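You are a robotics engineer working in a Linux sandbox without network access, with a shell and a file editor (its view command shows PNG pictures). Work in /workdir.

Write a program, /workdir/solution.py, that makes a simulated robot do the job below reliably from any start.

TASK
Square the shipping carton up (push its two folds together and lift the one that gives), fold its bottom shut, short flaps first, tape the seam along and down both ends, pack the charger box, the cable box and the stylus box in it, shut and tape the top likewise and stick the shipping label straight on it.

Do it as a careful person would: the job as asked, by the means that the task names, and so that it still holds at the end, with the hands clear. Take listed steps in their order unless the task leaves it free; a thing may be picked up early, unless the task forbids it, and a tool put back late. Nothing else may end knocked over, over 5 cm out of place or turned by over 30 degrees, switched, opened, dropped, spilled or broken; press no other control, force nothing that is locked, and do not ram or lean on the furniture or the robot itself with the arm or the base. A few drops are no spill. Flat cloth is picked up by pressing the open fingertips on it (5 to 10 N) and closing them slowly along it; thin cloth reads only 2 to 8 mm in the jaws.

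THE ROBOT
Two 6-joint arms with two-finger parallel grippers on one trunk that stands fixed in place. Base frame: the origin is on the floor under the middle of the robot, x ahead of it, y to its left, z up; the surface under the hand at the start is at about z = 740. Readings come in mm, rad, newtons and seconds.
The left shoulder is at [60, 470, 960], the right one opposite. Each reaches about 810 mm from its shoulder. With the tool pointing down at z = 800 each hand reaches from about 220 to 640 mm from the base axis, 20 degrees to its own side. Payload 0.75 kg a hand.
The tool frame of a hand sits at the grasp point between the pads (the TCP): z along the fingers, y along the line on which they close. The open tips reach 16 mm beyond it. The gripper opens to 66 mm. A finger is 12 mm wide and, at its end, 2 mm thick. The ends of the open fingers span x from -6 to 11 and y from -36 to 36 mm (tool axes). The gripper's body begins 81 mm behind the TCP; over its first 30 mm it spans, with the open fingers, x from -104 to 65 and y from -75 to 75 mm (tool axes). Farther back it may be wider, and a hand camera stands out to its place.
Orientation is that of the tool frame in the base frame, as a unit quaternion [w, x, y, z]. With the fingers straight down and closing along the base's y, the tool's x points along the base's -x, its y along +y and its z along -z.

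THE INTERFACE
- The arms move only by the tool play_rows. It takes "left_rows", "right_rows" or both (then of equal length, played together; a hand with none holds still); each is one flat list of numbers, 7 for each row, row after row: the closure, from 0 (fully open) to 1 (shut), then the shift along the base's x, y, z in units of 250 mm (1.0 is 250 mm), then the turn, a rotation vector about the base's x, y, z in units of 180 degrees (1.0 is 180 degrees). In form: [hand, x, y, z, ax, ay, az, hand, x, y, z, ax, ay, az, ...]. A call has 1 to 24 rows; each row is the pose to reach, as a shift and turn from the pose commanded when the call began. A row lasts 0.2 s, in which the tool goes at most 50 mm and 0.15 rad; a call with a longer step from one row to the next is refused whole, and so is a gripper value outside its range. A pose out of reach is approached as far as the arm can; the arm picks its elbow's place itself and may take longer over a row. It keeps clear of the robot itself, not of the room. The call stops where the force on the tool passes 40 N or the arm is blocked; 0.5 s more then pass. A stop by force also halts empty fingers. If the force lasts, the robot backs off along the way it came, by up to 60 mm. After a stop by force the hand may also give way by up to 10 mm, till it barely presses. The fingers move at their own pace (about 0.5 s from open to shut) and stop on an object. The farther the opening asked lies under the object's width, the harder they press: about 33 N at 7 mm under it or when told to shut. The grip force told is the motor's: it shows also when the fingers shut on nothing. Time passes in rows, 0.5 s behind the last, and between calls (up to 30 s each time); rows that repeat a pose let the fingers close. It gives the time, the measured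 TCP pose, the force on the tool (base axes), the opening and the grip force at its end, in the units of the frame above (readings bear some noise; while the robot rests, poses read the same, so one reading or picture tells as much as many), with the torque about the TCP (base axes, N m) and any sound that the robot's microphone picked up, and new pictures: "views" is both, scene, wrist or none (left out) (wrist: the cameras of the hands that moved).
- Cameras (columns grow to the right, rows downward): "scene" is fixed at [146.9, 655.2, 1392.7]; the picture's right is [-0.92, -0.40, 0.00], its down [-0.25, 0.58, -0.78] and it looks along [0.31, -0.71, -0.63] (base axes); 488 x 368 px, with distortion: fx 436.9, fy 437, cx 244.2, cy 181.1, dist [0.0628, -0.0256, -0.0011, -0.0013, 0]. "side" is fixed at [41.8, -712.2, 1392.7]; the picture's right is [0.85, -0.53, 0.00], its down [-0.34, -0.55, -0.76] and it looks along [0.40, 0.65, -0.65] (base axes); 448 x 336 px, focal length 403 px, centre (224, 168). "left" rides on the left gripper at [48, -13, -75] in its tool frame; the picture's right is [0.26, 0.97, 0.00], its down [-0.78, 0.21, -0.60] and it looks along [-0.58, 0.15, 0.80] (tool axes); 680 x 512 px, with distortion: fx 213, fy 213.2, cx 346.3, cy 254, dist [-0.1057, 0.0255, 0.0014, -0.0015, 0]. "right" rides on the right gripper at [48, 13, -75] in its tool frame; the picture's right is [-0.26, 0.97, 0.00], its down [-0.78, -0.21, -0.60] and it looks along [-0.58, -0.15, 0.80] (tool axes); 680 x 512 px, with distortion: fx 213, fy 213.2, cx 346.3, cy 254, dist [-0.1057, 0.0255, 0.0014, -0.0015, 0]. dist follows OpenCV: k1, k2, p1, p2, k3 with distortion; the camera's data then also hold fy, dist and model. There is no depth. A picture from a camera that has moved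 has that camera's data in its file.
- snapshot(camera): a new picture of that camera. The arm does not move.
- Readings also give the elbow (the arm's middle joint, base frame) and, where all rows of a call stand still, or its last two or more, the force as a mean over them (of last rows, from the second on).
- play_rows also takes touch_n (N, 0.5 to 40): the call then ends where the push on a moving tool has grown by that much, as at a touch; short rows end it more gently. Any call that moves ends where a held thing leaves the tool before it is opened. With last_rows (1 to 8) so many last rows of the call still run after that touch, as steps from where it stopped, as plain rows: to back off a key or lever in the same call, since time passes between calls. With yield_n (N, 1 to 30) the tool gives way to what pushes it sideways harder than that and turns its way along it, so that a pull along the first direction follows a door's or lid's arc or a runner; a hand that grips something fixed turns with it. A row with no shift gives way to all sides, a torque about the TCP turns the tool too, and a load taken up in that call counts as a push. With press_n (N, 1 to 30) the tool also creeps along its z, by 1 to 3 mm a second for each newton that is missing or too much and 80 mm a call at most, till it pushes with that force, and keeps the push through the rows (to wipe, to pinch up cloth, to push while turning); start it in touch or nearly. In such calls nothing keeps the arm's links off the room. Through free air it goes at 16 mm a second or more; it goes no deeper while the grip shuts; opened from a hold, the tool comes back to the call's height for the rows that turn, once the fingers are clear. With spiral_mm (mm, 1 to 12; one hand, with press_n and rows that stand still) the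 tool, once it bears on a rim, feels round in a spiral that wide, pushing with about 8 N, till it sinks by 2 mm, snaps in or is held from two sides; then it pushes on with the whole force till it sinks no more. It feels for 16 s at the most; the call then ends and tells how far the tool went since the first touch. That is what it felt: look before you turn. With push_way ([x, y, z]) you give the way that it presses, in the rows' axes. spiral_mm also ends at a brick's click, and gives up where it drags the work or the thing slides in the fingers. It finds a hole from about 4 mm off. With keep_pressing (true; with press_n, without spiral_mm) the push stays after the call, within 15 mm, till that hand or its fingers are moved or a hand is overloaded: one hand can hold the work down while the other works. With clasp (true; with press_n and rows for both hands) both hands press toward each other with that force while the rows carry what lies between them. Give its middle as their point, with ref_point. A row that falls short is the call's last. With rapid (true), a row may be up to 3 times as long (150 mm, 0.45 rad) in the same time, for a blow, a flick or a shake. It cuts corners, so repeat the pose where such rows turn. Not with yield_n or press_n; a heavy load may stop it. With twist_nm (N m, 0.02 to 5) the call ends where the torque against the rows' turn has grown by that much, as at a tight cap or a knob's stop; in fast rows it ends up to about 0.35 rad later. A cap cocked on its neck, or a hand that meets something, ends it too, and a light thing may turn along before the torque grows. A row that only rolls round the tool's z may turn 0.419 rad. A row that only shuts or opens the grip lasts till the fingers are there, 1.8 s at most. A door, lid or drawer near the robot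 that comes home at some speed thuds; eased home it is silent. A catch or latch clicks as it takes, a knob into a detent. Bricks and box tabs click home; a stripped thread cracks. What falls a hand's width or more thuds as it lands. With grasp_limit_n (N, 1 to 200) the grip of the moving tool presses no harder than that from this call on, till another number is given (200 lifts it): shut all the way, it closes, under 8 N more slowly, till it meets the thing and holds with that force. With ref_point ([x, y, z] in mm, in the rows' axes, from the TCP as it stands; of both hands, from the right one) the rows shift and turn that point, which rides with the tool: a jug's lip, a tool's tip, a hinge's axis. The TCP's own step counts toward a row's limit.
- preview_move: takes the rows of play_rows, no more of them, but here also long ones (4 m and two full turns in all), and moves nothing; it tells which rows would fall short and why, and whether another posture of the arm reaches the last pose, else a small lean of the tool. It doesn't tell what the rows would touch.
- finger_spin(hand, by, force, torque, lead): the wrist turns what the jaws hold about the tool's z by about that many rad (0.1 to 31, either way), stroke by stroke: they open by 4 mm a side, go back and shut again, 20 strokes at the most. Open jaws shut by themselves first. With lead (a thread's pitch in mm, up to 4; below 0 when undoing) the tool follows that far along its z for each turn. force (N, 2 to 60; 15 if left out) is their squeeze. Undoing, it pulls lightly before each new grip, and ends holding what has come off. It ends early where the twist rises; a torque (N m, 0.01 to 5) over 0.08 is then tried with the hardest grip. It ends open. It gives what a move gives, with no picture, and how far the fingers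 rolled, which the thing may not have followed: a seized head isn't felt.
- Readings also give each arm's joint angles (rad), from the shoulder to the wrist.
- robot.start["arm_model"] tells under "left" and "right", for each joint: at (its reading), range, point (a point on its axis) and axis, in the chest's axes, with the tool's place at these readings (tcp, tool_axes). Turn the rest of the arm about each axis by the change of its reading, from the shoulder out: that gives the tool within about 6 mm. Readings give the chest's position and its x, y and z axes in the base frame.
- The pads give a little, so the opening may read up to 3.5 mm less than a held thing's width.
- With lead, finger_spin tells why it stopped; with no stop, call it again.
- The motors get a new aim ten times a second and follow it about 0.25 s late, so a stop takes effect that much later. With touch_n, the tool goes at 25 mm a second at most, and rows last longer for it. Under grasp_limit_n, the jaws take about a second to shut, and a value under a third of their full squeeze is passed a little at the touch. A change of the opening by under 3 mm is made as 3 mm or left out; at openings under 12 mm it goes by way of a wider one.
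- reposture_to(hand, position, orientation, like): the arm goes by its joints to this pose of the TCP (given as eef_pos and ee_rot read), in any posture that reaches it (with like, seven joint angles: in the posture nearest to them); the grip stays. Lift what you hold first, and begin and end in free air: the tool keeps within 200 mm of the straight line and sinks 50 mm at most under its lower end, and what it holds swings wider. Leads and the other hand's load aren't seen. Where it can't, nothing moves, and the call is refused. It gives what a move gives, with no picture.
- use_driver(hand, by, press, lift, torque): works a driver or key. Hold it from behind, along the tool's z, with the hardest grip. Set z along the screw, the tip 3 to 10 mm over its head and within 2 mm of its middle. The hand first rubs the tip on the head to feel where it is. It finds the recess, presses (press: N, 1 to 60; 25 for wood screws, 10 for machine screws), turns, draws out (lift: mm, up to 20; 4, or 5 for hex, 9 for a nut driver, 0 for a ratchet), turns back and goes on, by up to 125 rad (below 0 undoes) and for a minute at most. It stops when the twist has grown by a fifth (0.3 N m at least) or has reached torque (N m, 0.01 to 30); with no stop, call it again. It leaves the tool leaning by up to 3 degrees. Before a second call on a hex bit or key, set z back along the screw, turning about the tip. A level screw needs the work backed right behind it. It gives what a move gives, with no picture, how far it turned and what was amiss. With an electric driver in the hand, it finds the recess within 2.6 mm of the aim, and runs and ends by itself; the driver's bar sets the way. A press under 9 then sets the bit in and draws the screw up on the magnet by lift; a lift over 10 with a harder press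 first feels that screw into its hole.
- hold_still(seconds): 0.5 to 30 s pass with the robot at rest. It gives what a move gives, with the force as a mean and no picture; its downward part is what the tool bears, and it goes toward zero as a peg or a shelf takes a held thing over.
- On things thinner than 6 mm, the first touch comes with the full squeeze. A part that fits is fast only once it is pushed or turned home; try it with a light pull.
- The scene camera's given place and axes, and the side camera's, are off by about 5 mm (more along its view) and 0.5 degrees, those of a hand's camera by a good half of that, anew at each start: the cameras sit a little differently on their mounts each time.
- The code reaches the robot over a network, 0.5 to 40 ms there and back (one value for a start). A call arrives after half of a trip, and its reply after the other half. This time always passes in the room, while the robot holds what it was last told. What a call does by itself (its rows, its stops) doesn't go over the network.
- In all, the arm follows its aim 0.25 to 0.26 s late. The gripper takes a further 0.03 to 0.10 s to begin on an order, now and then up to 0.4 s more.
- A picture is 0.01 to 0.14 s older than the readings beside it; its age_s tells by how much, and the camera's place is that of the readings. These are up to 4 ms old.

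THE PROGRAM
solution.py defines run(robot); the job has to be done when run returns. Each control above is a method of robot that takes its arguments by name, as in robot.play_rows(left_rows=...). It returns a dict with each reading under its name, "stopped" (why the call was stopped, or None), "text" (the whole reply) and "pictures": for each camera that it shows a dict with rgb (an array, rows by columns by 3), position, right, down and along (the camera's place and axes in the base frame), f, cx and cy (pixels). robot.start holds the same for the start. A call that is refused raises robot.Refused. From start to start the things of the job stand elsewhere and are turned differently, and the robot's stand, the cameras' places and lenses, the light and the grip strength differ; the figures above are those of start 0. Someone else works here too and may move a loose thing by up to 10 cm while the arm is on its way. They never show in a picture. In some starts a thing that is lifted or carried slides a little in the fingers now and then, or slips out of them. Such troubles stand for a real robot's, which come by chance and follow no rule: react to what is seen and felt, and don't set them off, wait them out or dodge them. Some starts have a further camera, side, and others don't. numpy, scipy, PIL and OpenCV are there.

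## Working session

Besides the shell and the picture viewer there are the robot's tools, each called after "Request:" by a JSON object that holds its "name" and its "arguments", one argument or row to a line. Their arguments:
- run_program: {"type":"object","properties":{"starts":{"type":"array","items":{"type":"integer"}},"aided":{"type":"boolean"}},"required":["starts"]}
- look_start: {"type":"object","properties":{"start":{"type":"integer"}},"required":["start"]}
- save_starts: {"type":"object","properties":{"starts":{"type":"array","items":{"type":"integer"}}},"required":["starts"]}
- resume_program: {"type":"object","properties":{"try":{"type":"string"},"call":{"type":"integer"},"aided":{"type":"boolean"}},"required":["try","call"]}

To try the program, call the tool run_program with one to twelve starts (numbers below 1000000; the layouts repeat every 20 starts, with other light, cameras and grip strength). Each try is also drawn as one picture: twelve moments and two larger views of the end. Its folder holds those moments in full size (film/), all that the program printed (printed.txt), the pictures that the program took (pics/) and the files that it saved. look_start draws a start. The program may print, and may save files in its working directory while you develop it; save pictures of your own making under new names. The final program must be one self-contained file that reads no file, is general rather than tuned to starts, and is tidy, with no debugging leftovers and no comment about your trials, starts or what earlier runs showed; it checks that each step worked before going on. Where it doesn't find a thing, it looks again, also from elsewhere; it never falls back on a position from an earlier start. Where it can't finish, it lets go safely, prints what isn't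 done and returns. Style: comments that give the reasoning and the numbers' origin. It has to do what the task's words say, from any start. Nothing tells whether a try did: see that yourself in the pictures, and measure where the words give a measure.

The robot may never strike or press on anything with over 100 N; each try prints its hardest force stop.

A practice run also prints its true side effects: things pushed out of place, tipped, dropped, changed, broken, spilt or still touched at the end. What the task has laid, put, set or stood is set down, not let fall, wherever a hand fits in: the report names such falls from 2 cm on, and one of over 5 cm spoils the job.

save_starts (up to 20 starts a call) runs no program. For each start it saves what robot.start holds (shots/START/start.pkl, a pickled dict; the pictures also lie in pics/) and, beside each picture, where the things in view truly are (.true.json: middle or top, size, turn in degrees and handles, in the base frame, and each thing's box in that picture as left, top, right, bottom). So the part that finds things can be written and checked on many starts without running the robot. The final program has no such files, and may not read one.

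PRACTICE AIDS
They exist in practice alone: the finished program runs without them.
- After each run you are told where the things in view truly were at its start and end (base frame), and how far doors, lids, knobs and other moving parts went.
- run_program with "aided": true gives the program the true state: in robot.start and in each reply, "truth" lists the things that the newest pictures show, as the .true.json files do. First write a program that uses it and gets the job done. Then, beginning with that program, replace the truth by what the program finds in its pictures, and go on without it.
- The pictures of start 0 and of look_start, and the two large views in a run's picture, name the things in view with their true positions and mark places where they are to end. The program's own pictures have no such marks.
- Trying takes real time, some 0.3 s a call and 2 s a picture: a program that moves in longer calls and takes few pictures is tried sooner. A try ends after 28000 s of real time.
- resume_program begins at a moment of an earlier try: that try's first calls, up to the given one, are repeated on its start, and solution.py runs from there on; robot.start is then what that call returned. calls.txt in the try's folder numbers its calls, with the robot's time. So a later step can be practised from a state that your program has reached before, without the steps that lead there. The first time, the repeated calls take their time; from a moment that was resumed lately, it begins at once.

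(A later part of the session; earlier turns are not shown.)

```bash
cd /workdir && cat src/45_carton.py src/70_form.py
```

```text
# ----------------------------------------------------------------- the carton
# Its frame: origin in its middle, y along the seams toward its left end, z toward the flaps that
# are worked on. The sizes are measured on the flat carton; the walls are hinged at their inner faces.

LONG, WIDE, BOARD, FLAP = 220.0, 150.0, 3.5, 76.0
FAR, LEFT, NEAR, RIGHT = range(4)
RIM = (50.5, 47.0, 50.5, 47.0)          # the flaps' creases, from the middle
STANDING = RIM[FAR] + FLAP               # the middle's height while it stands on its open flaps
SPAN = (LONG, WIDE, LONG, WIDE)
UPPER_FLAPS, LOWER_FLAPS = 0, 1


class Carton:
    def __init__(self, frame, skew=0.0):
        self.frame = frame
        self.skew = skew                 # degrees by which the end walls stand off square
        self.flaps = np.zeros((2, 4))    # degrees by which each flap is folded in

    def wall(self, side):
        """A wall's frame: origin in the middle of the board, x outward, z as the carton's."""
        s = np.radians(self.skew)
        place = (shift(0, LONG / 2, 0) @ turn(EZ, 90 + self.skew) if side % 2
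                 else shift(WIDE / 2 * np.cos(s), WIDE / 2 * np.sin(s), 0))
        return self.frame @ turn(EZ, 180 * (side // 2)) @ place @ shift(BOARD / 2, 0, 0)

    def flap(self, side, end=UPPER_FLAPS, angle=None):
        """A flap's frame: origin in the middle of its crease, x out of its outer face, z toward its edge."""
        angle = self.flaps[end, side] if angle is None else angle
        return self.wall(side) @ turn(EX, 180 * end) @ shift(0, 0, RIM[side]) @ turn(EY, -angle)

    def panels(self):
        """Middle and size of each wall and flap."""
        return [(self.wall(k), (BOARD, SPAN[k], 2 * RIM[k])) for k in range(4)] + [
            (self.flap(k, end) @ shift(0, 0, FLAP / 2), (BOARD, SPAN[k] - 6, FLAP)) for end in (0, 1) for k in range(4)]

    def blocks(self):
        return [block(*panel) for panel in self.panels()]


# --------------------------------------------------------- squaring the carton

def lying(flat):
    """The squared carton's frame where the flat one lay: its front wall stays on the table."""
    return flat @ shift(0, 75, WIDE / 2 + BOARD) @ turn(EY, -90)


def pin_runs(flat):
    """The left hand's shut tips come down beside the left fold and slide into its notch."""
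    return [[flat @ tipped(p, -90, dip, roll) for p in ((0, 195, 80), (0, 191, 0.5), (0, 185, 0.5))]
            for dip in (45, 48) for roll in (90, -90)]


def scoop(flat, side, angle, inward=0.0, up=0.0):
    """The right hand's lower fingertip in the right fold's notch, the right wall raised by this angle."""
    a, radius = np.radians(angle), np.interp(angle, (70, 90), (150, 146))
    tip = (0, -36 - radius * np.cos(a) + inward, 3.7 + radius * np.sin(a) + up)
    return flat @ tipped(tip, 90, np.interp(angle, (0, 90, 135), (62, 39.5, 66.5)), 90 * side, (4, -33 * side, 16))


def scoop_runs(flat, start=2):
    return [[scoop(flat, side, start, -14, 70)] + [scoop(flat, side, angle) for angle in np.linspace(start, 134, 6)]
            for side in (1, -1)]


def flap_hold(carton, dip, aside, s):
    """The right hand's pinch on the far flap."""
    return (carton.flap(FAR) @ shift(0, 0, 58) @ turn(EY, dip) @ turn(EX, aside) @ aim((0, 0, 0), -EZ, s * EX)
            @ pose(-vec(*CONTACT)))


def lift_runs(frame, site, skew=0.0, height=STANDING):
    """The right hand pinches the lying carton's upper flap and stands the carton up, its middle at this height."""
    steps = np.linspace(0, 1, 10)
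    way = [blend(frame, moved(site, height * EZ), s) for s in steps]
    for step, a in zip(way, steps * np.pi / 2):
        step[2, 3] = TABLE + height * np.sin(a) + (WIDE / 2 + 1) * np.cos(a)
    # The flap has play in the fingers, so the hand leads by 16 degrees to get the carton over its dead centre.
    runs = [[flap_hold(Carton(f, skew), lead, aside, side) for f, lead in zip(way + way[-1:], [16] * 10 + [0])]
            for aside in (10, 30) for side in (1, -1)]
    return [[run[0] @ shift(0, 0, -45)] + run + [moved(run[-1], 35 * EZ)] for run in runs]


def zones(flat, site):
    """The parts of the table that the squaring and the later work need."""
    return [block(flat, (290, 400, 100)), block(flat, (190, 640, 100)), block(site, (270, 480, 100))]


def drag(job, goal):
    """Slide the flat carton with both fingertips of the right hand pressed on it."""
    rig, flat = job.rig, job.flat
    holds = [aim((0, y, 10), turn(EX, lean)[:3, :3] @ -EZ, s * EX) @ shift(0, 0, -16)
             for y in (-30, -60) for lean in (0, 20) for s in (1, -1)]
    rig.grip({"right": 66})
    hold = holds[rig.approach("right", [[moved(flat @ h, 60 * EZ), flat @ h, goal @ h] for h in holds], ("carton", "table"))]
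    rig.move({"right": [moved(flat @ hold, 10 * EZ), moved(flat @ hold, -5 * EZ)]}, 60)
    rig.line({"right": moved(goal @ hold, -5 * EZ)}, 60)
    rig.move({"right": moved(rig.arms["right"].goal, 70 * EZ)})
    job.lay_flat(goal)


def open_up(job, start):
    """Push the folds together and lift the right one, from the angle at which the right wall stands. The creases
    spring back by about 45 degrees, so the wall is taken on to 134 degrees, which is as far as it goes."""
    rig, flat, (left, right) = job.rig, job.flat, job.rig.arms.values()

    def pin(inward, up=-6):
        return flat @ shift(0, -inward, up) @ inv(flat) @ touching

    def tip():
        return at(inv(flat) @ right.tool, (4, -33 * side, 16))

    def apart():
        return np.linalg.norm((at(inv(flat) @ left.tool, (4, 0, 16)) - tip())[1:])

    def gives(height):
        """The fold's edge is 7 mm high, and only a push near its hinge starts the walls apart."""
        rig.move({"left": [pin(1)] * 2, "right": [scoop(flat, side, 2, -9, 5), scoop(flat, side, 2, -4)]}, 50)
        rig.settle("right")
        up = 0
        for _ in range(10):
            rig.move({"right": scoop(flat, side, 2, 1, up)}, blocked=True)
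            if abs(height - tip()[2]) < 0.5:
                break
            up += height - tip()[2]
        # 20 and 9 mm of overlap make about 19 N.
        rig.move({"left": pin(9), "right": scoop(flat, side, 2, 20, up)}, 40, blocked=True)
        before = apart(); print('   pushed', tip(), 'up %.1f apart %.1f' % (up, before))
        if before < 360:
            return False
        rising = [scoop(flat, side, angle, inward) for angle, inward in ((5, 20), (10, 19), (16, 16), (23, 13))]
        free = rig.line({"right": rising}, 40); print('   lifted', tip(), 'apart %.1f' % apart()); st('23')
        # At 23 degrees the folds are 7 mm nearer; a carton that only rose as a plank keeps its length.
        if free and 3.5 < before - apart() < 14:
            return True
        rig.move({"left": [pin(1)] * 2, "right": [scoop(flat, side, 10, 4), scoop(flat, side, 2, -3)]}, 40)
        return False

    rig.grip({"left": 0, "right": 66}, grasp_limit_n=FIRM)
    runs = pin_runs(flat)
    above, beside, touching = runs[rig.approach("left", runs, ("carton", "flaps", "table"))]
    rig.move({"left": [beside, pin(-6)]})
    side = (1, -1)[rig.approach("right", scoop_runs(flat, start), ("carton", "flaps", "table", "arm"), -3)]
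    if start > 12:
        rig.move({"left": pin(3), "right": scoop(flat, side, start, -10)})
        rig.settle("right")
        rig.move({"right": scoop(flat, side, start, 8)}, 40)
    elif not any(gives(height) for height in (9.3, 10.6, 8.0)):
        raise Failed("the fold does not give")
    angles = np.linspace(max(start + 5, 30), 90, 7)
    rig.move({"left": [pin(3)] * 7, "right": [scoop(flat, side, angle, 7) for angle in angles]}, 50); st('90')
    rig.move({"left": [pin(-15, 3), pin(-30, 20), pin(-150, 130)]})
    rig.move({"right": [scoop(flat, side, angle, 5) for angle in (100, 110, 120, 128, 134)]}, 50, rest=20); st("134")
    rig.move({"right": [scoop(flat, side, angle, 5) for angle in range(130, 79, -10)] + [scoop(flat, side, 75, -50, 30)]}, 70)
    job.set_carton(Carton(lying(flat), -8))


def stand_up(job):
    rig, height = job.rig, TOP if job.upright else STANDING
    runs = lift_runs(job.carton.frame, job.site, job.carton.skew, height)
    rig.grip({"right": 24})
    run = runs[rig.approach("right", runs, ("carton", "flaps"))]
    rig.move({"right": run[1]})
    rig.settle("right")
    rig.grip({"right": 0})
    rig.move({"right": run[2:-1]})
    rig.grip({"right": 24})
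    rig.move({"right": run[-1]})
    job.carton.frame = moved(job.site, height * EZ)
    job.set_carton(job.carton)


def true_up(job):
    """The right hand draws the carton to the site by its far flap, and the left one pushes the near wall till the
    corners are right: friction in the creases keeps the walls wherever they are put, some 12 degrees about square."""
    rig, carton = job.rig, job.carton
    far = Carton(moved(job.site, (carton.frame[2, 3] - TABLE) * EZ)).wall(FAR)

    def placed(skew):
        there = Carton(far @ inv(Carton(np.eye(4), skew).wall(FAR)), skew)
        there.flaps = carton.flaps
        return there

    runs = [[hold @ shift(0, 0, -50), hold, flap_hold(placed(carton.skew), 0, aside, s)]
            for aside in (10, 30) for s in (1, -1) for hold in [flap_hold(carton, 0, aside, s)]]
    rig.grip({"left": 0, "right": 40})
    _, hold, there = runs[rig.approach("right", runs, ("carton", "flaps"))]
    rig.move({"right": hold})
    rig.grip({"right": 0})
    rig.move({"right": there}, 60)
    rig.settle("right")
    job.set_carton(placed(carton.skew))
    if carton.skew < -2:
        runs = [[tipped(at(placed(skew).wall(LEFT), (BOARD / 2 + 2, 52, 20)), yaw_of(job.site) - 80, dip, roll, (2, 0, 14))
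                 for skew in (carton.skew - 14, 1)] for dip in (25, 35, 45) for roll in (0, 90, -90, 180)]
        clear, square_ = runs[rig.approach("left", runs, ("carton", "flaps"))]
        rig.move({"left": [square_, square_, clear]}, 50)
    rig.grip({"right": 16})
    rig.move({"right": there @ shift(0, 0, -50)})
    job.set_carton(placed(0))


# ------------------------------------------------------------------ the flaps

def pushers(carton, side, angles):
    """Runs in which the fingertips follow a flap through these angles, on the face that they push."""
    inward = angles[-1] > angles[0]
    headings, dips = {LEFT: ((-90,), (35, 45, 55)), RIGHT: ((90,), (45, 55)),
                      NEAR: ((-70, -55) if inward else (-95, -80), (35, 45)),
                      FAR: ((100, 115, 135) if inward else (85, 70), (45, 55, 65))}[side]
    rolls = (0, 180) if side % 2 else (0, 90, -90, 180)
    # The long flaps are pushed toward their left ends, where the left hand reaches.
    along = 0 if side % 2 else 45 if inward else 25
    face = (BOARD / 2 + 2, 0, 55) if inward else (-BOARD / 2 - 2, 0, 60)
    runs = [[tipped(at(carton.flap(side, angle=a), face) + along * carton.frame[:3, 1],
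                    yaw_of(carton.frame) + carton.skew + heading, dip, roll, (2, 0, 14)) for a in angles]
            for heading, dip, roll in itertools.product(headings, dips, rolls)]
    return [[moved(run[0], 45 * EZ)] + run for run in runs]


def push_flaps(job, sides, angle, rest, dwell=1):
    """Two opposite flaps at once, so that the light carton stays put. They come to rest at about rest degrees.
    At the ends the jaws are open, which keeps the carton from turning away."""
    rig, carton, ends = job.rig, job.carton, LEFT in sides
    now = carton.flaps[UPPER_FLAPS, list(sides)]
    angles = np.linspace(now.min() - 15 if angle > 0 else now.max() + 20, angle, 14)
    rig.grip(dict.fromkeys(HANDS, 66 * ends))
    job.set_carton(carton, sides)
    runs = {}
    for hand, side in zip(HANDS, sides):
        options = pushers(carton, side, angles)
        runs[hand] = options[rig.approach(hand, options, ("carton", "flaps", "worked flaps", "arm"), -8)]
    rig.move({hand: run[1] for hand, run in runs.items()})
    rig.move({hand: run[2:] for hand, run in runs.items()}, 70)
    rig.insist(*HANDS); cs(carton,'pushed',job.upright)
    rig.robot.hold_still(seconds=dwell)
    back = int(np.argmin(np.abs(angles - (rest - 25 * np.sign(angle))))) + 1
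    rig.move({hand: run[:back - 1:-1] + [moved(run[back], 60 * EZ)] for hand, run in runs.items()}, 90)
    carton.flaps[UPPER_FLAPS, list(sides)] = rest
    job.set_carton(carton)


def crease(job, side, opening):
    """Pinch a short flap against its wall from above. Card keeps some 60 % of a fold, and a short flap that
    stands up jams the long ones, so it has to go to about 150 degrees once."""
    rig, carton = job.rig, job.carton
    start = carton.flaps[UPPER_FLAPS, side] - 15
    # The inner fingertip follows the flap's arc, so that it need not slide; the outer one clears the wall.
    tips = [at(inv(carton.wall(side)) @ carton.flap(side, angle=a), (BOARD / 2, 0, 50))
            for a in np.linspace(min(start, 60), 140, 8)]
    runs = [[carton.wall(side) @ pose(p) @ turn(EY, -lean) @ aim((0, 0, 0), -EZ, s * EX) @ shift(-2, s * 32, -15)
             for p in [tips[0] + 50 * EZ] + tips] for lean in (0, 10) for s in (1, -1)]
    rig.grip({"right": 62})
    run = runs[rig.approach("right", runs, ("carton", "flaps"))]
    rig.move({"right": run[1:]}, 80); cs(carton,'down',job.upright)
    rig.grip({"right": opening}); cs(carton,'pinched',job.upright)
    rig.robot.hold_still(seconds=12)
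    rig.grip({"right": 62})
    rig.move({"right": run[:3:-1] + [moved(run[4], 70 * EZ)]}, 80)
    carton.flaps[UPPER_FLAPS, side] = 90
    job.set_carton(carton)


def astray(job):
    """Is the carton skew, or too far from the site for the hands?"""
    off = inv(job.site) @ job.carton.frame
    return job.carton.skew < -3.5 or np.hypot(*off[:2, 3]) > 20 or abs(yaw_of(off)) > 6


def fold_shut(job):
    """Short flaps first, then the long ones, which stay half shut."""
    rig, opening = job.rig, {LEFT: 25, RIGHT: 25}
    for _ in range(12):
        sight_carton(job)
        flaps = job.carton.flaps[UPPER_FLAPS]
        side = min((LEFT, RIGHT), key=lambda k: flaps[k])
        if min(flaps[NEAR], flaps[FAR]) > 40 and flaps[side] > 70:
            return
        if astray(job):
            true_up(job)
        elif flaps[side] < 85 and max(flaps[NEAR], flaps[FAR]) > 4:
            push_flaps(job, (NEAR, FAR), -35, -8)
        elif flaps[side] < 35:
            push_flaps(job, (LEFT, RIGHT), 96, 52, dwell=2)
            park(rig, "left")
        elif flaps[side] < 85:
            crease(job, side, opening[side])
            opening[side] = max(opening[side] - 6, 13)
        else:
            push_flaps(job, (NEAR, FAR), 90, 50, dwell=4)
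    raise Failed("the flaps are not folded in")


def splay(job):
    """Bend the long flaps outward, since the hand's body is as wide as the carton."""
    for angle in (-60, -75, -90, None):
        sight_carton(job)
        if job.carton.flaps[UPPER_FLAPS, [NEAR, FAR]].max() < -20:
            return
        if angle:
            push_flaps(job, (NEAR, FAR), angle, 0.58 * (angle + 11), dwell=2)
    raise Failed("the long flaps do not stay open")


# ------------------------------------------------------------ turning it over

def tipping_runs(carton, site):
    """The right hand pinches the near lower flap by its right end and lays the carton on its far wall."""
    runs, ends = [], []
    for dip, yaw in itertools.product((25, 35), (0, -12, -24)):
        hold = tipped((-(WIDE + BOARD) / 2, 17 - LONG / 2, 32 - STANDING), 90, dip, 0, CONTACT)
        end = moved(site, vec(45, 0, WIDE / 2 + BOARD)) @ turn(EZ, yaw) @ turn(EY, 90)
        way = [blend(carton.frame, end, s) for s in np.linspace(0, 1, 10)]
        for step, a in zip(way, np.linspace(0, np.pi / 2, 10)):
            step[2, 3] = TABLE + STANDING * np.cos(a) + (WIDE / 2 + BOARD) * np.sin(a)
        run = [step @ hold for step in way]
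        runs.append([run[0] @ shift(0, 0, -45)] + run + [run[-1] @ shift(0, 0, -45)])
        ends.append(end)
    return runs, ends


def lay_down(job):
    """Only the fingers' pads hold card; their tips slide on it. So the carton is turned by a flap, in two quarter
    turns. The inner finger has to push the short flap aside, against which the left hand holds the carton."""
    rig = job.rig
    sight_carton(job)
    hold_corner(job)
    sight_carton(job)
    runs, ends = tipping_runs(job.carton, job.site)
    rig.grip({"right": 24})
    k = rig.approach("right", runs, ("carton", "flaps"))
    rig.move({"right": runs[k][1]}, 40)
    rig.insist("right"); cs(job.carton,'in')
    rig.grip({"right": 0}); cs(job.carton,'pinched')
    let_go(job)
    park(rig, "left")
    for a,b in((2,4),(4,7),(7,9),(9,11)):
        rig.move({"right": runs[k][a:b]}, 70); st('tip')
    rig.grip({"right": 20})
    rig.move({"right": runs[k][-1]})
    carton = Carton(ends[k] @ turn(EY, 180), -job.carton.skew)
    carton.flaps[LOWER_FLAPS] = 90
    job.upright = True
    job.set_carton(carton)


def turn_over(job):
    lay_down(job)
    sight_carton(job)
    stand_up(job)
```

```bash
cd /workdir && cat src/60_boxes.py src/80_tape.py src/85_label.py src/90_run.py
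```

```text
# ------------------------------------------------------------------ the boxes

CONTACT = (2, 0, 12)        # the fingers toe in, so they hold at this point of the tool frame
GENTLE, FIRM = 12, 200      # grip limits in N: for the light boxes, and none


def grasps(box, tilts=(0, 10, -10, 20, -20, 30, -30)):
    """Tool poses in the box's frame: from above across its width, the tips 13 mm down its sides."""
    return [shift(0, 0, box.size[2] / 2 - 9) @ turn(EY, tilt) @ aim((0, 0, 0), -EZ, s * EY) @ pose(-vec(*CONTACT))
            for tilt in tilts for s in (1, -1)]


def can_take(job, hand, box, frame):
    runs = [[moved(frame @ grasp, 90 * EZ), frame @ grasp] for grasp in grasps(box)]
    return job.rig.best(hand, runs, (box.name, "table", "arm"), box.size[1] + 14)[2] > 3


def free_spots(job, box, keep_out, near):
    """Places on the table with room for the box and the fingers, those nearest to a point first."""
    blocks = job.rig.blocks((box.name, "table")) + keep_out
    length, width, height = box.size
    balls = np.array([(x, 0, 0) for x in np.linspace(width - length, length - width, 5) / 2])
    spots = [flat_pose(x, y, yaw, TABLE + height / 2) for x in range(220, 600, 20) for y in range(-160, 440, 20)
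             for yaw in (0, 45, 90, 135)]
    for spot in sorted(spots, key=lambda s: np.linalg.norm(s[:2, 3] - near)):
        centres = at(spot, balls)
        if (min(centres[:, 0].min() - job.front, job.left_edge - centres[:, 1].max()) > width / 2 + 15
                and clearance(np.c_[centres, np.full(5, width / 2 + 25)], blocks) > 0):
            yield spot


def carry(job, hand, box, ends, height=95):
    """Take the box and set it down at the best of these frames. False if it was not where thought, or got lost."""
    rig, arm = job.rig, job.rig.arms[hand]
    ways = [(grasp, end) for grasp in grasps(box) for end in ends]

    def run(grasp, end):
        start, end = box.frame @ grasp, end @ grasp
        return [moved(start, 70 * EZ), start, moved(start, height * EZ),
                moved(end, (start[2, 3] + height - end[2, 3]) * EZ), end]

    rig.grip({hand: 66}, grasp_limit_n=FIRM)
    grasp, end = ways[rig.approach(hand, [run(*way) for way in ways], (box.name, "table"), -3, box.size[1] + 8)]
    before = box.frame
    if not sight_box(job, hand, box) or np.any(np.array(gap(before, box.frame)) > (15, 0.2)):
        return False
    above, start, lifted, over, _ = run(grasp, end)
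    rig.grip({hand: min(box.size[1] + 16, 66)})
    rig.move({hand: [above, moved(start, 25 * EZ)]})
    rig.settle(hand)
    rig.move({hand: start}, 60)
    rig.grip({hand: 0}, grasp_limit_n=GENTLE)
    held = (abs(arm.width - box.size[1] + 2) < 5 and rig.line({hand: [lifted, over]}, 150)
            and abs(arm.width - box.size[1] + 2) < 5)
    grasp = sight_held_box(job, hand, box, grasp) if held else None
    if grasp is None:
        rig.grip({hand: 66}, grasp_limit_n=FIRM)
        rig.move({hand: moved(arm.goal, max(lifted[2, 3] - arm.goal[2, 3], 0) * EZ)})
        return False
    rig.move({hand: [moved(end @ grasp, (over[2, 3] - (end @ grasp)[2, 3]) * EZ), moved(end @ grasp, 25 * EZ)]})
    rig.settle(hand)
    rig.line({hand: end @ grasp}, 50)
    rig.grip({hand: box.size[1] + 7}, grasp_limit_n=FIRM)
    rig.move({hand: over})
    job.put(box, flat_pose(*end[:2, 3], yaw_of(end), end[2, 3]))
    return True


def put_aside(job, hand, box, keep_out, near, next_hand):
    """Carry the box to a free spot at which the next hand can take it."""
    for count, spot in zip(range(150), free_spots(job, box, keep_out, near)):
        if all(can_take(job, h, box, spot) for h in {hand, next_hand}):
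            return carry(job, hand, box, [spot, spot @ turn(EZ, 180)])
    raise Failed("no free spot for the " + box.name)


def hand_over(job, hand, box):
    """Put the box where both hands reach."""
    return put_aside(job, hand, box, [], vec(job.front + 90, 20), HANDS[hand == "left"])


def clear_away(job, keep_out):
    """Move the boxes that lie in the zones of the work to the left part of the table."""
    for _ in range(12):
        in_way = [box for box in job.boxes.values() if clearance(box.balls(), keep_out) < 0]
        if not in_way:
            return
        # The leftmost first, so that the middle is free when one has to be handed over.
        box = max(in_way, key=lambda b: b.frame[1, 3])
        hand = "left" if can_take(job, "left", box, box.frame) else "right"
        park(job.rig, HANDS[hand == "left"])
        if not (put_aside(job, hand, box, keep_out, vec(job.front + 120, 260), hand) if hand == "left"
                else hand_over(job, hand, box)):
            find_box(job, box)
    raise Failed("the boxes are still in the way")


def packed_frames(job, box):
    """Where a box is let go. The stylus and cable boxes lie side by side and the charger box across both, which
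    leaves the short flaps room to swing. Off the middle the hand leans, to keep its body between the flaps."""
    floor = job.carton.frame @ shift(0, 0, -RIM[LEFT] + 4)
    if box.name == "charger box":
        return [floor @ shift(0, 0, BOXES["cable box"][2] + box.size[2] / 2) @ turn(EZ, yaw) for yaw in (0, 180)]
    side = -1 if box.name == "stylus box" else 1
    return [floor @ shift(26 * side, 0, box.size[2] / 2 + box.size[1] / 2 * np.sin(np.radians(lean)))
            @ turn(EY, -side * lean) @ turn(EZ, yaw) for lean in (8, 13) for yaw in (90, -90)]


def pack(job):
    for box in job.boxes.values():
        for _ in range(8):
            hand = "right" if can_take(job, "right", box, box.frame) else "left"
            park(job.rig, HANDS[hand == "left"])
            if hand == "right":
                sight_carton(job)
            if not (carry(job, hand, box, packed_frames(job, box), 205) if hand == "right" else hand_over(job, hand, box)):
                find_box(job, box)
            if job.holds(box):
                del job.rig.things[box.name]
                break
        else:
            raise Failed("the %s is not packed" % box.name)


# ----------------------------------------------------------------- the taping
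# The gun's frame, as it lies: origin in the middle of its outline, x toward the roller, z up.

ROLLER, HANDLE = vec(142, -50, 0), vec(-73, -17.5, 0)
GUN_BALLS = np.array([(38, 10, 0, 60), (143, -47, -12, 14), (143, -47, 12, 14), (100, -20, 0, 30),
                      (-140, -17, 0, 20), (-110, -17, 0, 20), (-80, -17, 0, 20)], float)
TOP, END = RIM[FAR] + BOARD / 2, LONG / 2 + BOARD
# The gun can turn about the line between the fingertips. The arm reaches the whole track with the gun
# upright and the fingers leaning 40 degrees from it.
LEAN = 43


def raised(gun, elevation, lean):
    """The tool at the handle of a gun that is raised about its roller's end."""
    grip = at(turn(EY, elevation, (150, 0, -29)), HANDLE)
    return gun @ tipped(grip, 0, 90 - lean, 0, CONTACT)


def lean_of(hold):
    return np.degrees(np.arctan2(hold[0, 0], hold[2, 0]))


def set_hold(job, hold):
    job.hold = hold
    job.rig.arms["right"].load = np.c_[at(hold, GUN_BALLS[:, :3]), GUN_BALLS[:, 3]]


def take_gun(job):
    """Grip the handle from above and lift it; the gun turns in the fingers till it hangs."""
    rig = job.rig
    rig.grip({"right": 50}, grasp_limit_n=FIRM)
    for _ in range(3):
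        before = job.gun
        rig.approach("right", [[moved(raised(before, 0, 0), z * EZ) for z in (90, 0)]], ("gun", "table"), -5)
        sight_gun(job)
        if gap(before, job.gun)[0] < 20:
            break
    grip = raised(job.gun, 0, 0)
    rig.move({"right": [moved(grip, z * EZ) for z in (90, 35)]})
    rig.settle("right")
    rig.move({"right": grip}, 60)
    rig.settle("right")
    rig.grip({"right": 0})
    del rig.things["gun"]
    rig.move({"right": [moved(grip, 100 * EZ), grip @ shift(0, 0, -280) @ turn(EY, -15)]})
    set_hold(job, inv(raised(np.eye(4), 60, 0)) @ turn(EY, 60, (150, 0, -29)))
    hang(job)


def hang(job):
    """Tip the hand till the gun has slipped round to its working lean; friction holds it 30 to 60 degrees off plumb."""
    spot = vec(job.site[0, 3] + 10, -500, TABLE + 320)
    beyond, way = {1: 22, -1: 22}, 1
    for _ in range(9):
        job.rig.move({"right": [tipped(spot, 0, 90 - t, 0, CONTACT) for t in (LEAN, LEAN + way * beyond[way], LEAN)]})
        beyond[way] = min(beyond[way] + 11, 66)
        sight_hold(job)
        lack = LEAN - lean_of(job.hold)
        if abs(lack) < 8:
            return
        way = np.sign(lack)
    raise Failed("the tape gun does not hang right")


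def return_gun(job):
    rig = job.rig
    steps = [(70, 60), (60, 54), (45, 42), (30, 28), (15, 12), (5, 3), (0, 0)]
    run = [moved(raised(job.gun, *steps[0]), 50 * EZ)] + [raised(job.gun, *step) for step in steps]
    rig.move({"right": [tipped((job.site[0, 3] + 10, -500, TABLE + 330), 0, 90 - LEAN, 0, CONTACT), run[0]]})
    rig.settle("right")
    rig.move({"right": run[1:]}, 70)
    rig.grip({"right": 50})
    rig.arms["right"].load = np.zeros((0, 4))
    rig.move({"right": moved(run[-1], 90 * EZ)})
    job.put_gun(job.gun)


def track(job, y, z, tilt, twist=0):
    """The tool pose that has the roller's axle over the seam at y, z above the top; the tape trails to the left.
    At tilt 0 the gun is upright; more leans its handle to the right. A twist of the hand about the handle
    presses the roller to the right."""
    return (job.carton.frame @ shift(0, y, TOP + z) @ turn(EX, tilt) @ pose(rot=np.column_stack([-EZ, EY, EX]))
            @ pose(-ROLLER) @ turn(EZ, -twist, HANDLE) @ inv(job.hold))


def roller_at(job):
    return at(inv(job.carton.frame) @ job.rig.arms["right"].tool @ job.hold, ROLLER) - TOP * EZ


def heard(job, sound):
    return sound in (job.rig.reply.get("heard") or "")


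def roll(job, steps, speed=45):
    """Go through (y, z, tilt) steps; True if tape was heard coming off the roll."""
    job.rig.move({"right": [track(job, *step) for step in steps]}, speed)
    watch_gun(job, steps[-1])
    return heard(job, "rip")


def steer(job, y, z, tilt):
    """Bring the roller, free of the carton, to a place: the gun has play in the fingers and the tape pulls.
    Gives what has to be added to the command."""
    extra = np.zeros(3)
    for _ in range(4):
        job.rig.move({"right": moved(track(job, y, z, tilt), job.carton.frame[:3, :3] @ extra)}, 80)
        sight_hold(job)
        watch_gun(job, ('steer', y, z, tilt))
        lack = vec(0, y, z) - roller_at(job)
        if np.abs(lack).max() < 4:
            break
        extra += job.carton.frame[:3, :3].T @ (job.rig.arms["right"].goal[:3, 3] - job.rig.arms["right"].tool[:3, 3]) - extra
    return extra


def hold_flaps(job):
    """The left hand's open fingertips press both long flaps shut, near the left end."""
    rig = job.rig
    runs = [[job.carton.frame @ tipped((0, 70, TOP + z), -90, dip, roll_) for z in (75, 0)]
            for dip in (40, 45) for roll_ in (0, 180)]
    rig.grip({"left": 66})
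    shut = runs[rig.approach("left", runs, ("carton", "flaps"))][1]
    # The wrist is soft: 22 mm of overlap make about 10 N.
    rig.move({"left": moved(shut, -22 * EZ)}, 60)
    job.carton.flaps[UPPER_FLAPS, [NEAR, FAR]] = 90
    job.set_carton(job.carton)


def hold_corner(job):
    """The left hand's shut tips press on the top beside the track, against the gun's push on the end walls."""
    rig = job.rig
    runs = [[job.carton.frame @ tipped((-58, 75, TOP + z), heading, dip, roll_) for z in (50, 0)]
            for heading in (-40, -50) for dip in (35, 45) for roll_ in (0, 90, -90, 180)]
    rig.grip({"left": 0})
    rig.move({"left": moved(runs[rig.approach("left", runs, ("carton", "flaps"), -5)][1], -32 * EZ)}, 60)


def let_go(job):
    job.rig.move({"left": moved(job.rig.arms["left"].goal, 90 * EZ)})


def along_top(job, start, tilt):
    """The tape's drag keeps the roller some 30 mm behind the hand, so the last stretch goes by sight."""
    roll(job, np.linspace((start, -4, tilt), (-END + 4, -4, 10), 4)[1:])
    sight_hold(job)
    roll(job, [(-END - 2, -4, 10)])


def down_right_end(job):
    roll(job, [(-END - 10, 18, 15), *np.linspace((-END - 24, 14, 25), (-END - 26, 4, 78), 7)], 80)
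    _, dy, dz = steer(job, -END - 21, -4, 78)
    roll(job, [(-END + 2 + dy, -4 + dz, 78)])
    roll(job, [(-END + 2 + dy, -50 + dz, 78)])
    # The tape parts when the gun is tipped and drawn away.
    for away in (130, 170, 210):
        roll(job, [(-END - away, -45, 40)], 70)
        if heard(job, "snap"):
            break
    roll(job, [(-END - 110, 60, 20)], 100)


def up_left_end(job):
    roll(job, [(0, 60, 0), (END + 40, 35, 0)], 120)
    _, dy, dz = steer(job, END + 32, -48, 0)
    hold_corner(job)
    for twist in range(6, 25, 3):
        if roll(job, [(END + 8 + dy, -48 + dz, 0, twist)]):
            break
    roll(job, [(END + 8 + dy, -48 + dz, 0, twist + 2), (END + 8 + dy, -4 + dz, 0, twist + 2)])
    roll(job, [(END + 8 + dy, 15 + dz, 0, twist + 2), (END - 8 + dy, 15 + dz, 0, twist)])
    roll(job, [(END - 8 + dy, -4, 0, twist - 3)])
    sight_carton(job)


def tape(job):
    """A first strip from the middle frees the left hand; the second runs from end wall to end wall."""
    rig = job.rig
    park(rig, "left")
    take_gun(job)
    sight_carton(job)
    hold_flaps(job)
    roll(job, [(-END - 60, 90, 25), (0, 45, 25)], 120)
    steer(job, 0, 30, 25)
    roll(job, [(0, -4, 25)])
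    along_top(job, 0, 25)
    down_right_end(job)
    let_go(job)
    sight_carton(job)
    park(rig, "left"); checkpoint(job,5)
    up_left_end(job)
    along_top(job, END - 40, 0)
    down_right_end(job)
    let_go(job)
    park(rig, "left")
    return_gun(job)
    inspect(job)


# ------------------------------------------------------------------ the label
# Its frame: origin in its middle, x along its length from the end that overhangs the feeder.

LABEL = (114.0, 76.0)


def stick_label(job):
    """Pinch the overhanging end, draw the label off, and lay it along the near flap, the drooping end first."""
    rig, arm = job.rig, job.rig.arms["left"]
    park(rig, "right")
    sight_carton(job)
    sight_label(job)
    ways = list(itertools.product((20, 10), (90, -90), (0, -20, -40)))
    pinched = -LABEL[0] / 2 + 15

    def at_feeder(x, z, dip, roll_, heading):
        return job.label @ tipped((x, 0, z), heading, dip, roll_, (2, 0, 14))

    rig.grip({"left": 20}, grasp_limit_n=FIRM)
    way = ways[rig.approach("left", [[at_feeder(x, z, *w) for x, z in ((-110, 0), (pinched, 0), (-140, 40))] for w in ways],
                            ("label",))]
    rig.move({"left": at_feeder(pinched, 0, *way)}, 40)
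    rig.settle("left")
    rig.grip({"left": 0})
    rig.move({"left": [at_feeder(-142, 30, *way), at_feeder(-142, 130, *way)]}, 60)
    del rig.things["label"]

    def over_top(y, z, steeper):
        return job.carton.frame @ shift(-38, y, TOP + z) @ turn(EZ, -90) @ turn(EY, steeper + 20 - way[0]) \
            @ tipped((0, 0, 0), way[2], way[0], way[1], (2, 0, 14))

    # Hanging, the far end is 75 mm ahead of the fingers and 60 mm below; lying, it is 99 mm ahead.
    rig.move({"left": over_top(20, 100, 0)})
    rig.move({"left": over_top(20, 75, 0)}, 40)
    rig.settle("left")
    for step in ((22, 55, 0), (30, 40, 0), (38, 25, 2), (42, 14, 6)):
        rig.move({"left": over_top(*step)}, 40); watch_label(job, step)
    rig.grip({"left": 8})
    rig.move({"left": [over_top(100, 14, 6), over_top(120, 70, 6)]}, 30); watch_label(job, 'off')
    runs = [[job.carton.frame @ tipped((-38, y, TOP + z), -90, 40, roll_) for y in (-40, 0, 40) for z in (25, 0, 25)]
            for roll_ in (0, 180)]
    rig.grip({"left": 44})
    run = runs[rig.approach("left", runs, ("carton", "flaps"))]
    rig.move({"left": [moved(tool, -14 * EZ * (k % 3 == 1)) for k, tool in enumerate(run)]}, 60); watch_label(job, 'pressed')


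# -------------------------------------------------------------- the whole job

BOXES = {"stylus box": (160, 32, 22), "cable box": (96, 45, 24), "charger box": (80, 52, 36)}   # in packing order


class Box:
    def __init__(self, name):
        self.name, self.size, self.frame = name, BOXES[name], None

    def balls(self):
        length, width, _ = self.size
        return np.c_[at(self.frame, np.outer(np.linspace(width - length, length - width, 5) / 2, EX)), np.full(5, width / 2)]


class Job:
    """What is known of the things on the table; it keeps the arms' obstacles in step."""

    def __init__(self, rig):
        self.rig = rig
        self.boxes = {name: Box(name) for name in BOXES}
        self.upright = False

    def put(self, box, frame):
        box.frame = frame
        self.rig.things[box.name] = [block(frame, box.size)]

    def put_gun(self, frame):
        self.gun = frame
        self.rig.things["gun"] = [block(frame, (110, 110, 58), (38, 10, 0)), block(frame, (130, 55, 58), (90, -32, 0)),
                                  block(frame, (200, 24, 34), (-53, -17.5, 0))]

    def put_label(self, frame):
        self.label = frame
        self.rig.things["label"] = [block(frame, LABEL + (2,))]
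        self.rig.things["feeder"] = [block(frame, (118, 120, 75), (26, 0, -37.5))]

    def put_leaflet(self, frame):
        self.rig.things["leaflet"] = [block(frame @ shift(0, s * 48, 133) @ turn(EX, s * 20), (420, 4, 282)) for s in (-1, 1)]

    def lay_flat(self, frame):
        self.flat = frame
        self.rig.things["carton"] = [block(frame, (254, 370, 24))]

    def set_carton(self, carton, worked=()):
        self.carton = carton
        blocks = carton.blocks()
        self.rig.things["carton"] = blocks[:4] + blocks[8:]
        self.rig.things["flaps"] = [blocks[4 + k] for k in range(4) if k not in worked]
        self.rig.things["worked flaps"] = [blocks[4 + k] for k in worked]

    def holds(self, box):
        return self.upright and np.all(np.abs(at(inv(self.carton.frame), box.frame[:3, 3])) < (WIDE / 2, LONG / 2, TOP))


def squaring_room(job, flat):
    """The least gap that the hands and the carton have while it is squared here and stood up at the site."""
    rig, skip = job.rig, ("carton", "table", "arm", *BOXES)
    corners = [(x, y, 10) for x in (-117, 0, 117) for y in (-175, -60, 60, 175)] + [
        (x, y, z) for x in (-117, 117) for y in (-35, 100, 185, 280) for z in (60, 110, 150)]
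    room = clearance(np.c_[at(flat, corners), np.full(len(corners), 10)], rig.blocks(skip))
    if min(at(flat, corners[:12])[:, 0]) < job.front - 20:
        return -np.inf
    for hand, runs, opening in (("left", pin_runs, 0), ("right", scoop_runs, 66),
                                ("right", lambda f: lift_runs(lying(f), job.site), 24)):
        room = min(room, rig.best(hand, runs(flat), skip, opening)[2]) if room > 0 else room
    return room


def plan(job):
    """Choose the site, where the carton stands for all later work, and the place where it is squared."""
    job.site = flat_pose(max(350, job.front + 110), -212, 10)
    places = [job.flat] + sorted((flat_pose(x, y, yaw) for x in range(330, 500, 20) for y in range(-330, -150, 20)
                                  for yaw in (-10, 0, 10)), key=lambda f: np.dot(gap(f, job.flat), (1, 150)))
    for need in (12, 3):
        for place in places:
            if squaring_room(job, place) > need:
                return place
    raise Failed("no room to square the carton")


def make_room(job):
    place = plan(job)
    print('site', job.site[:2, 3], 'flat', job.flat[:2, 3], yaw_of(job.flat), 'place', place[:2, 3], yaw_of(place))
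    clear_away(job, zones(place, job.site) + zones(job.flat, job.site)[:1])
    for _ in range(4):
        sight_flat(job)
        if squaring_room(job, job.flat) > 2:
            return clear_away(job, zones(job.flat, job.site))
        park(job.rig, "left")
        drag(job, place)
    raise Failed("the flat carton did not come to its place")


def square(job):
    open_up(job, 2)
    sight_carton(job)


def finish(job):
    for hand in HANDS:
        park(job.rig, hand)


STEPS = [("finding the things", survey), ("making room", make_room), ("squaring the carton", square), ("standing it up", stand_up),
         ("folding the bottom shut", fold_shut), ("taping the bottom", tape), ("turning it over", turn_over),
         ("opening the top", splay), ("packing", pack), ("folding the top shut", fold_shut), ("taping the top", tape),
         ("labelling", stick_label), ("clearing the hands", finish)]
```

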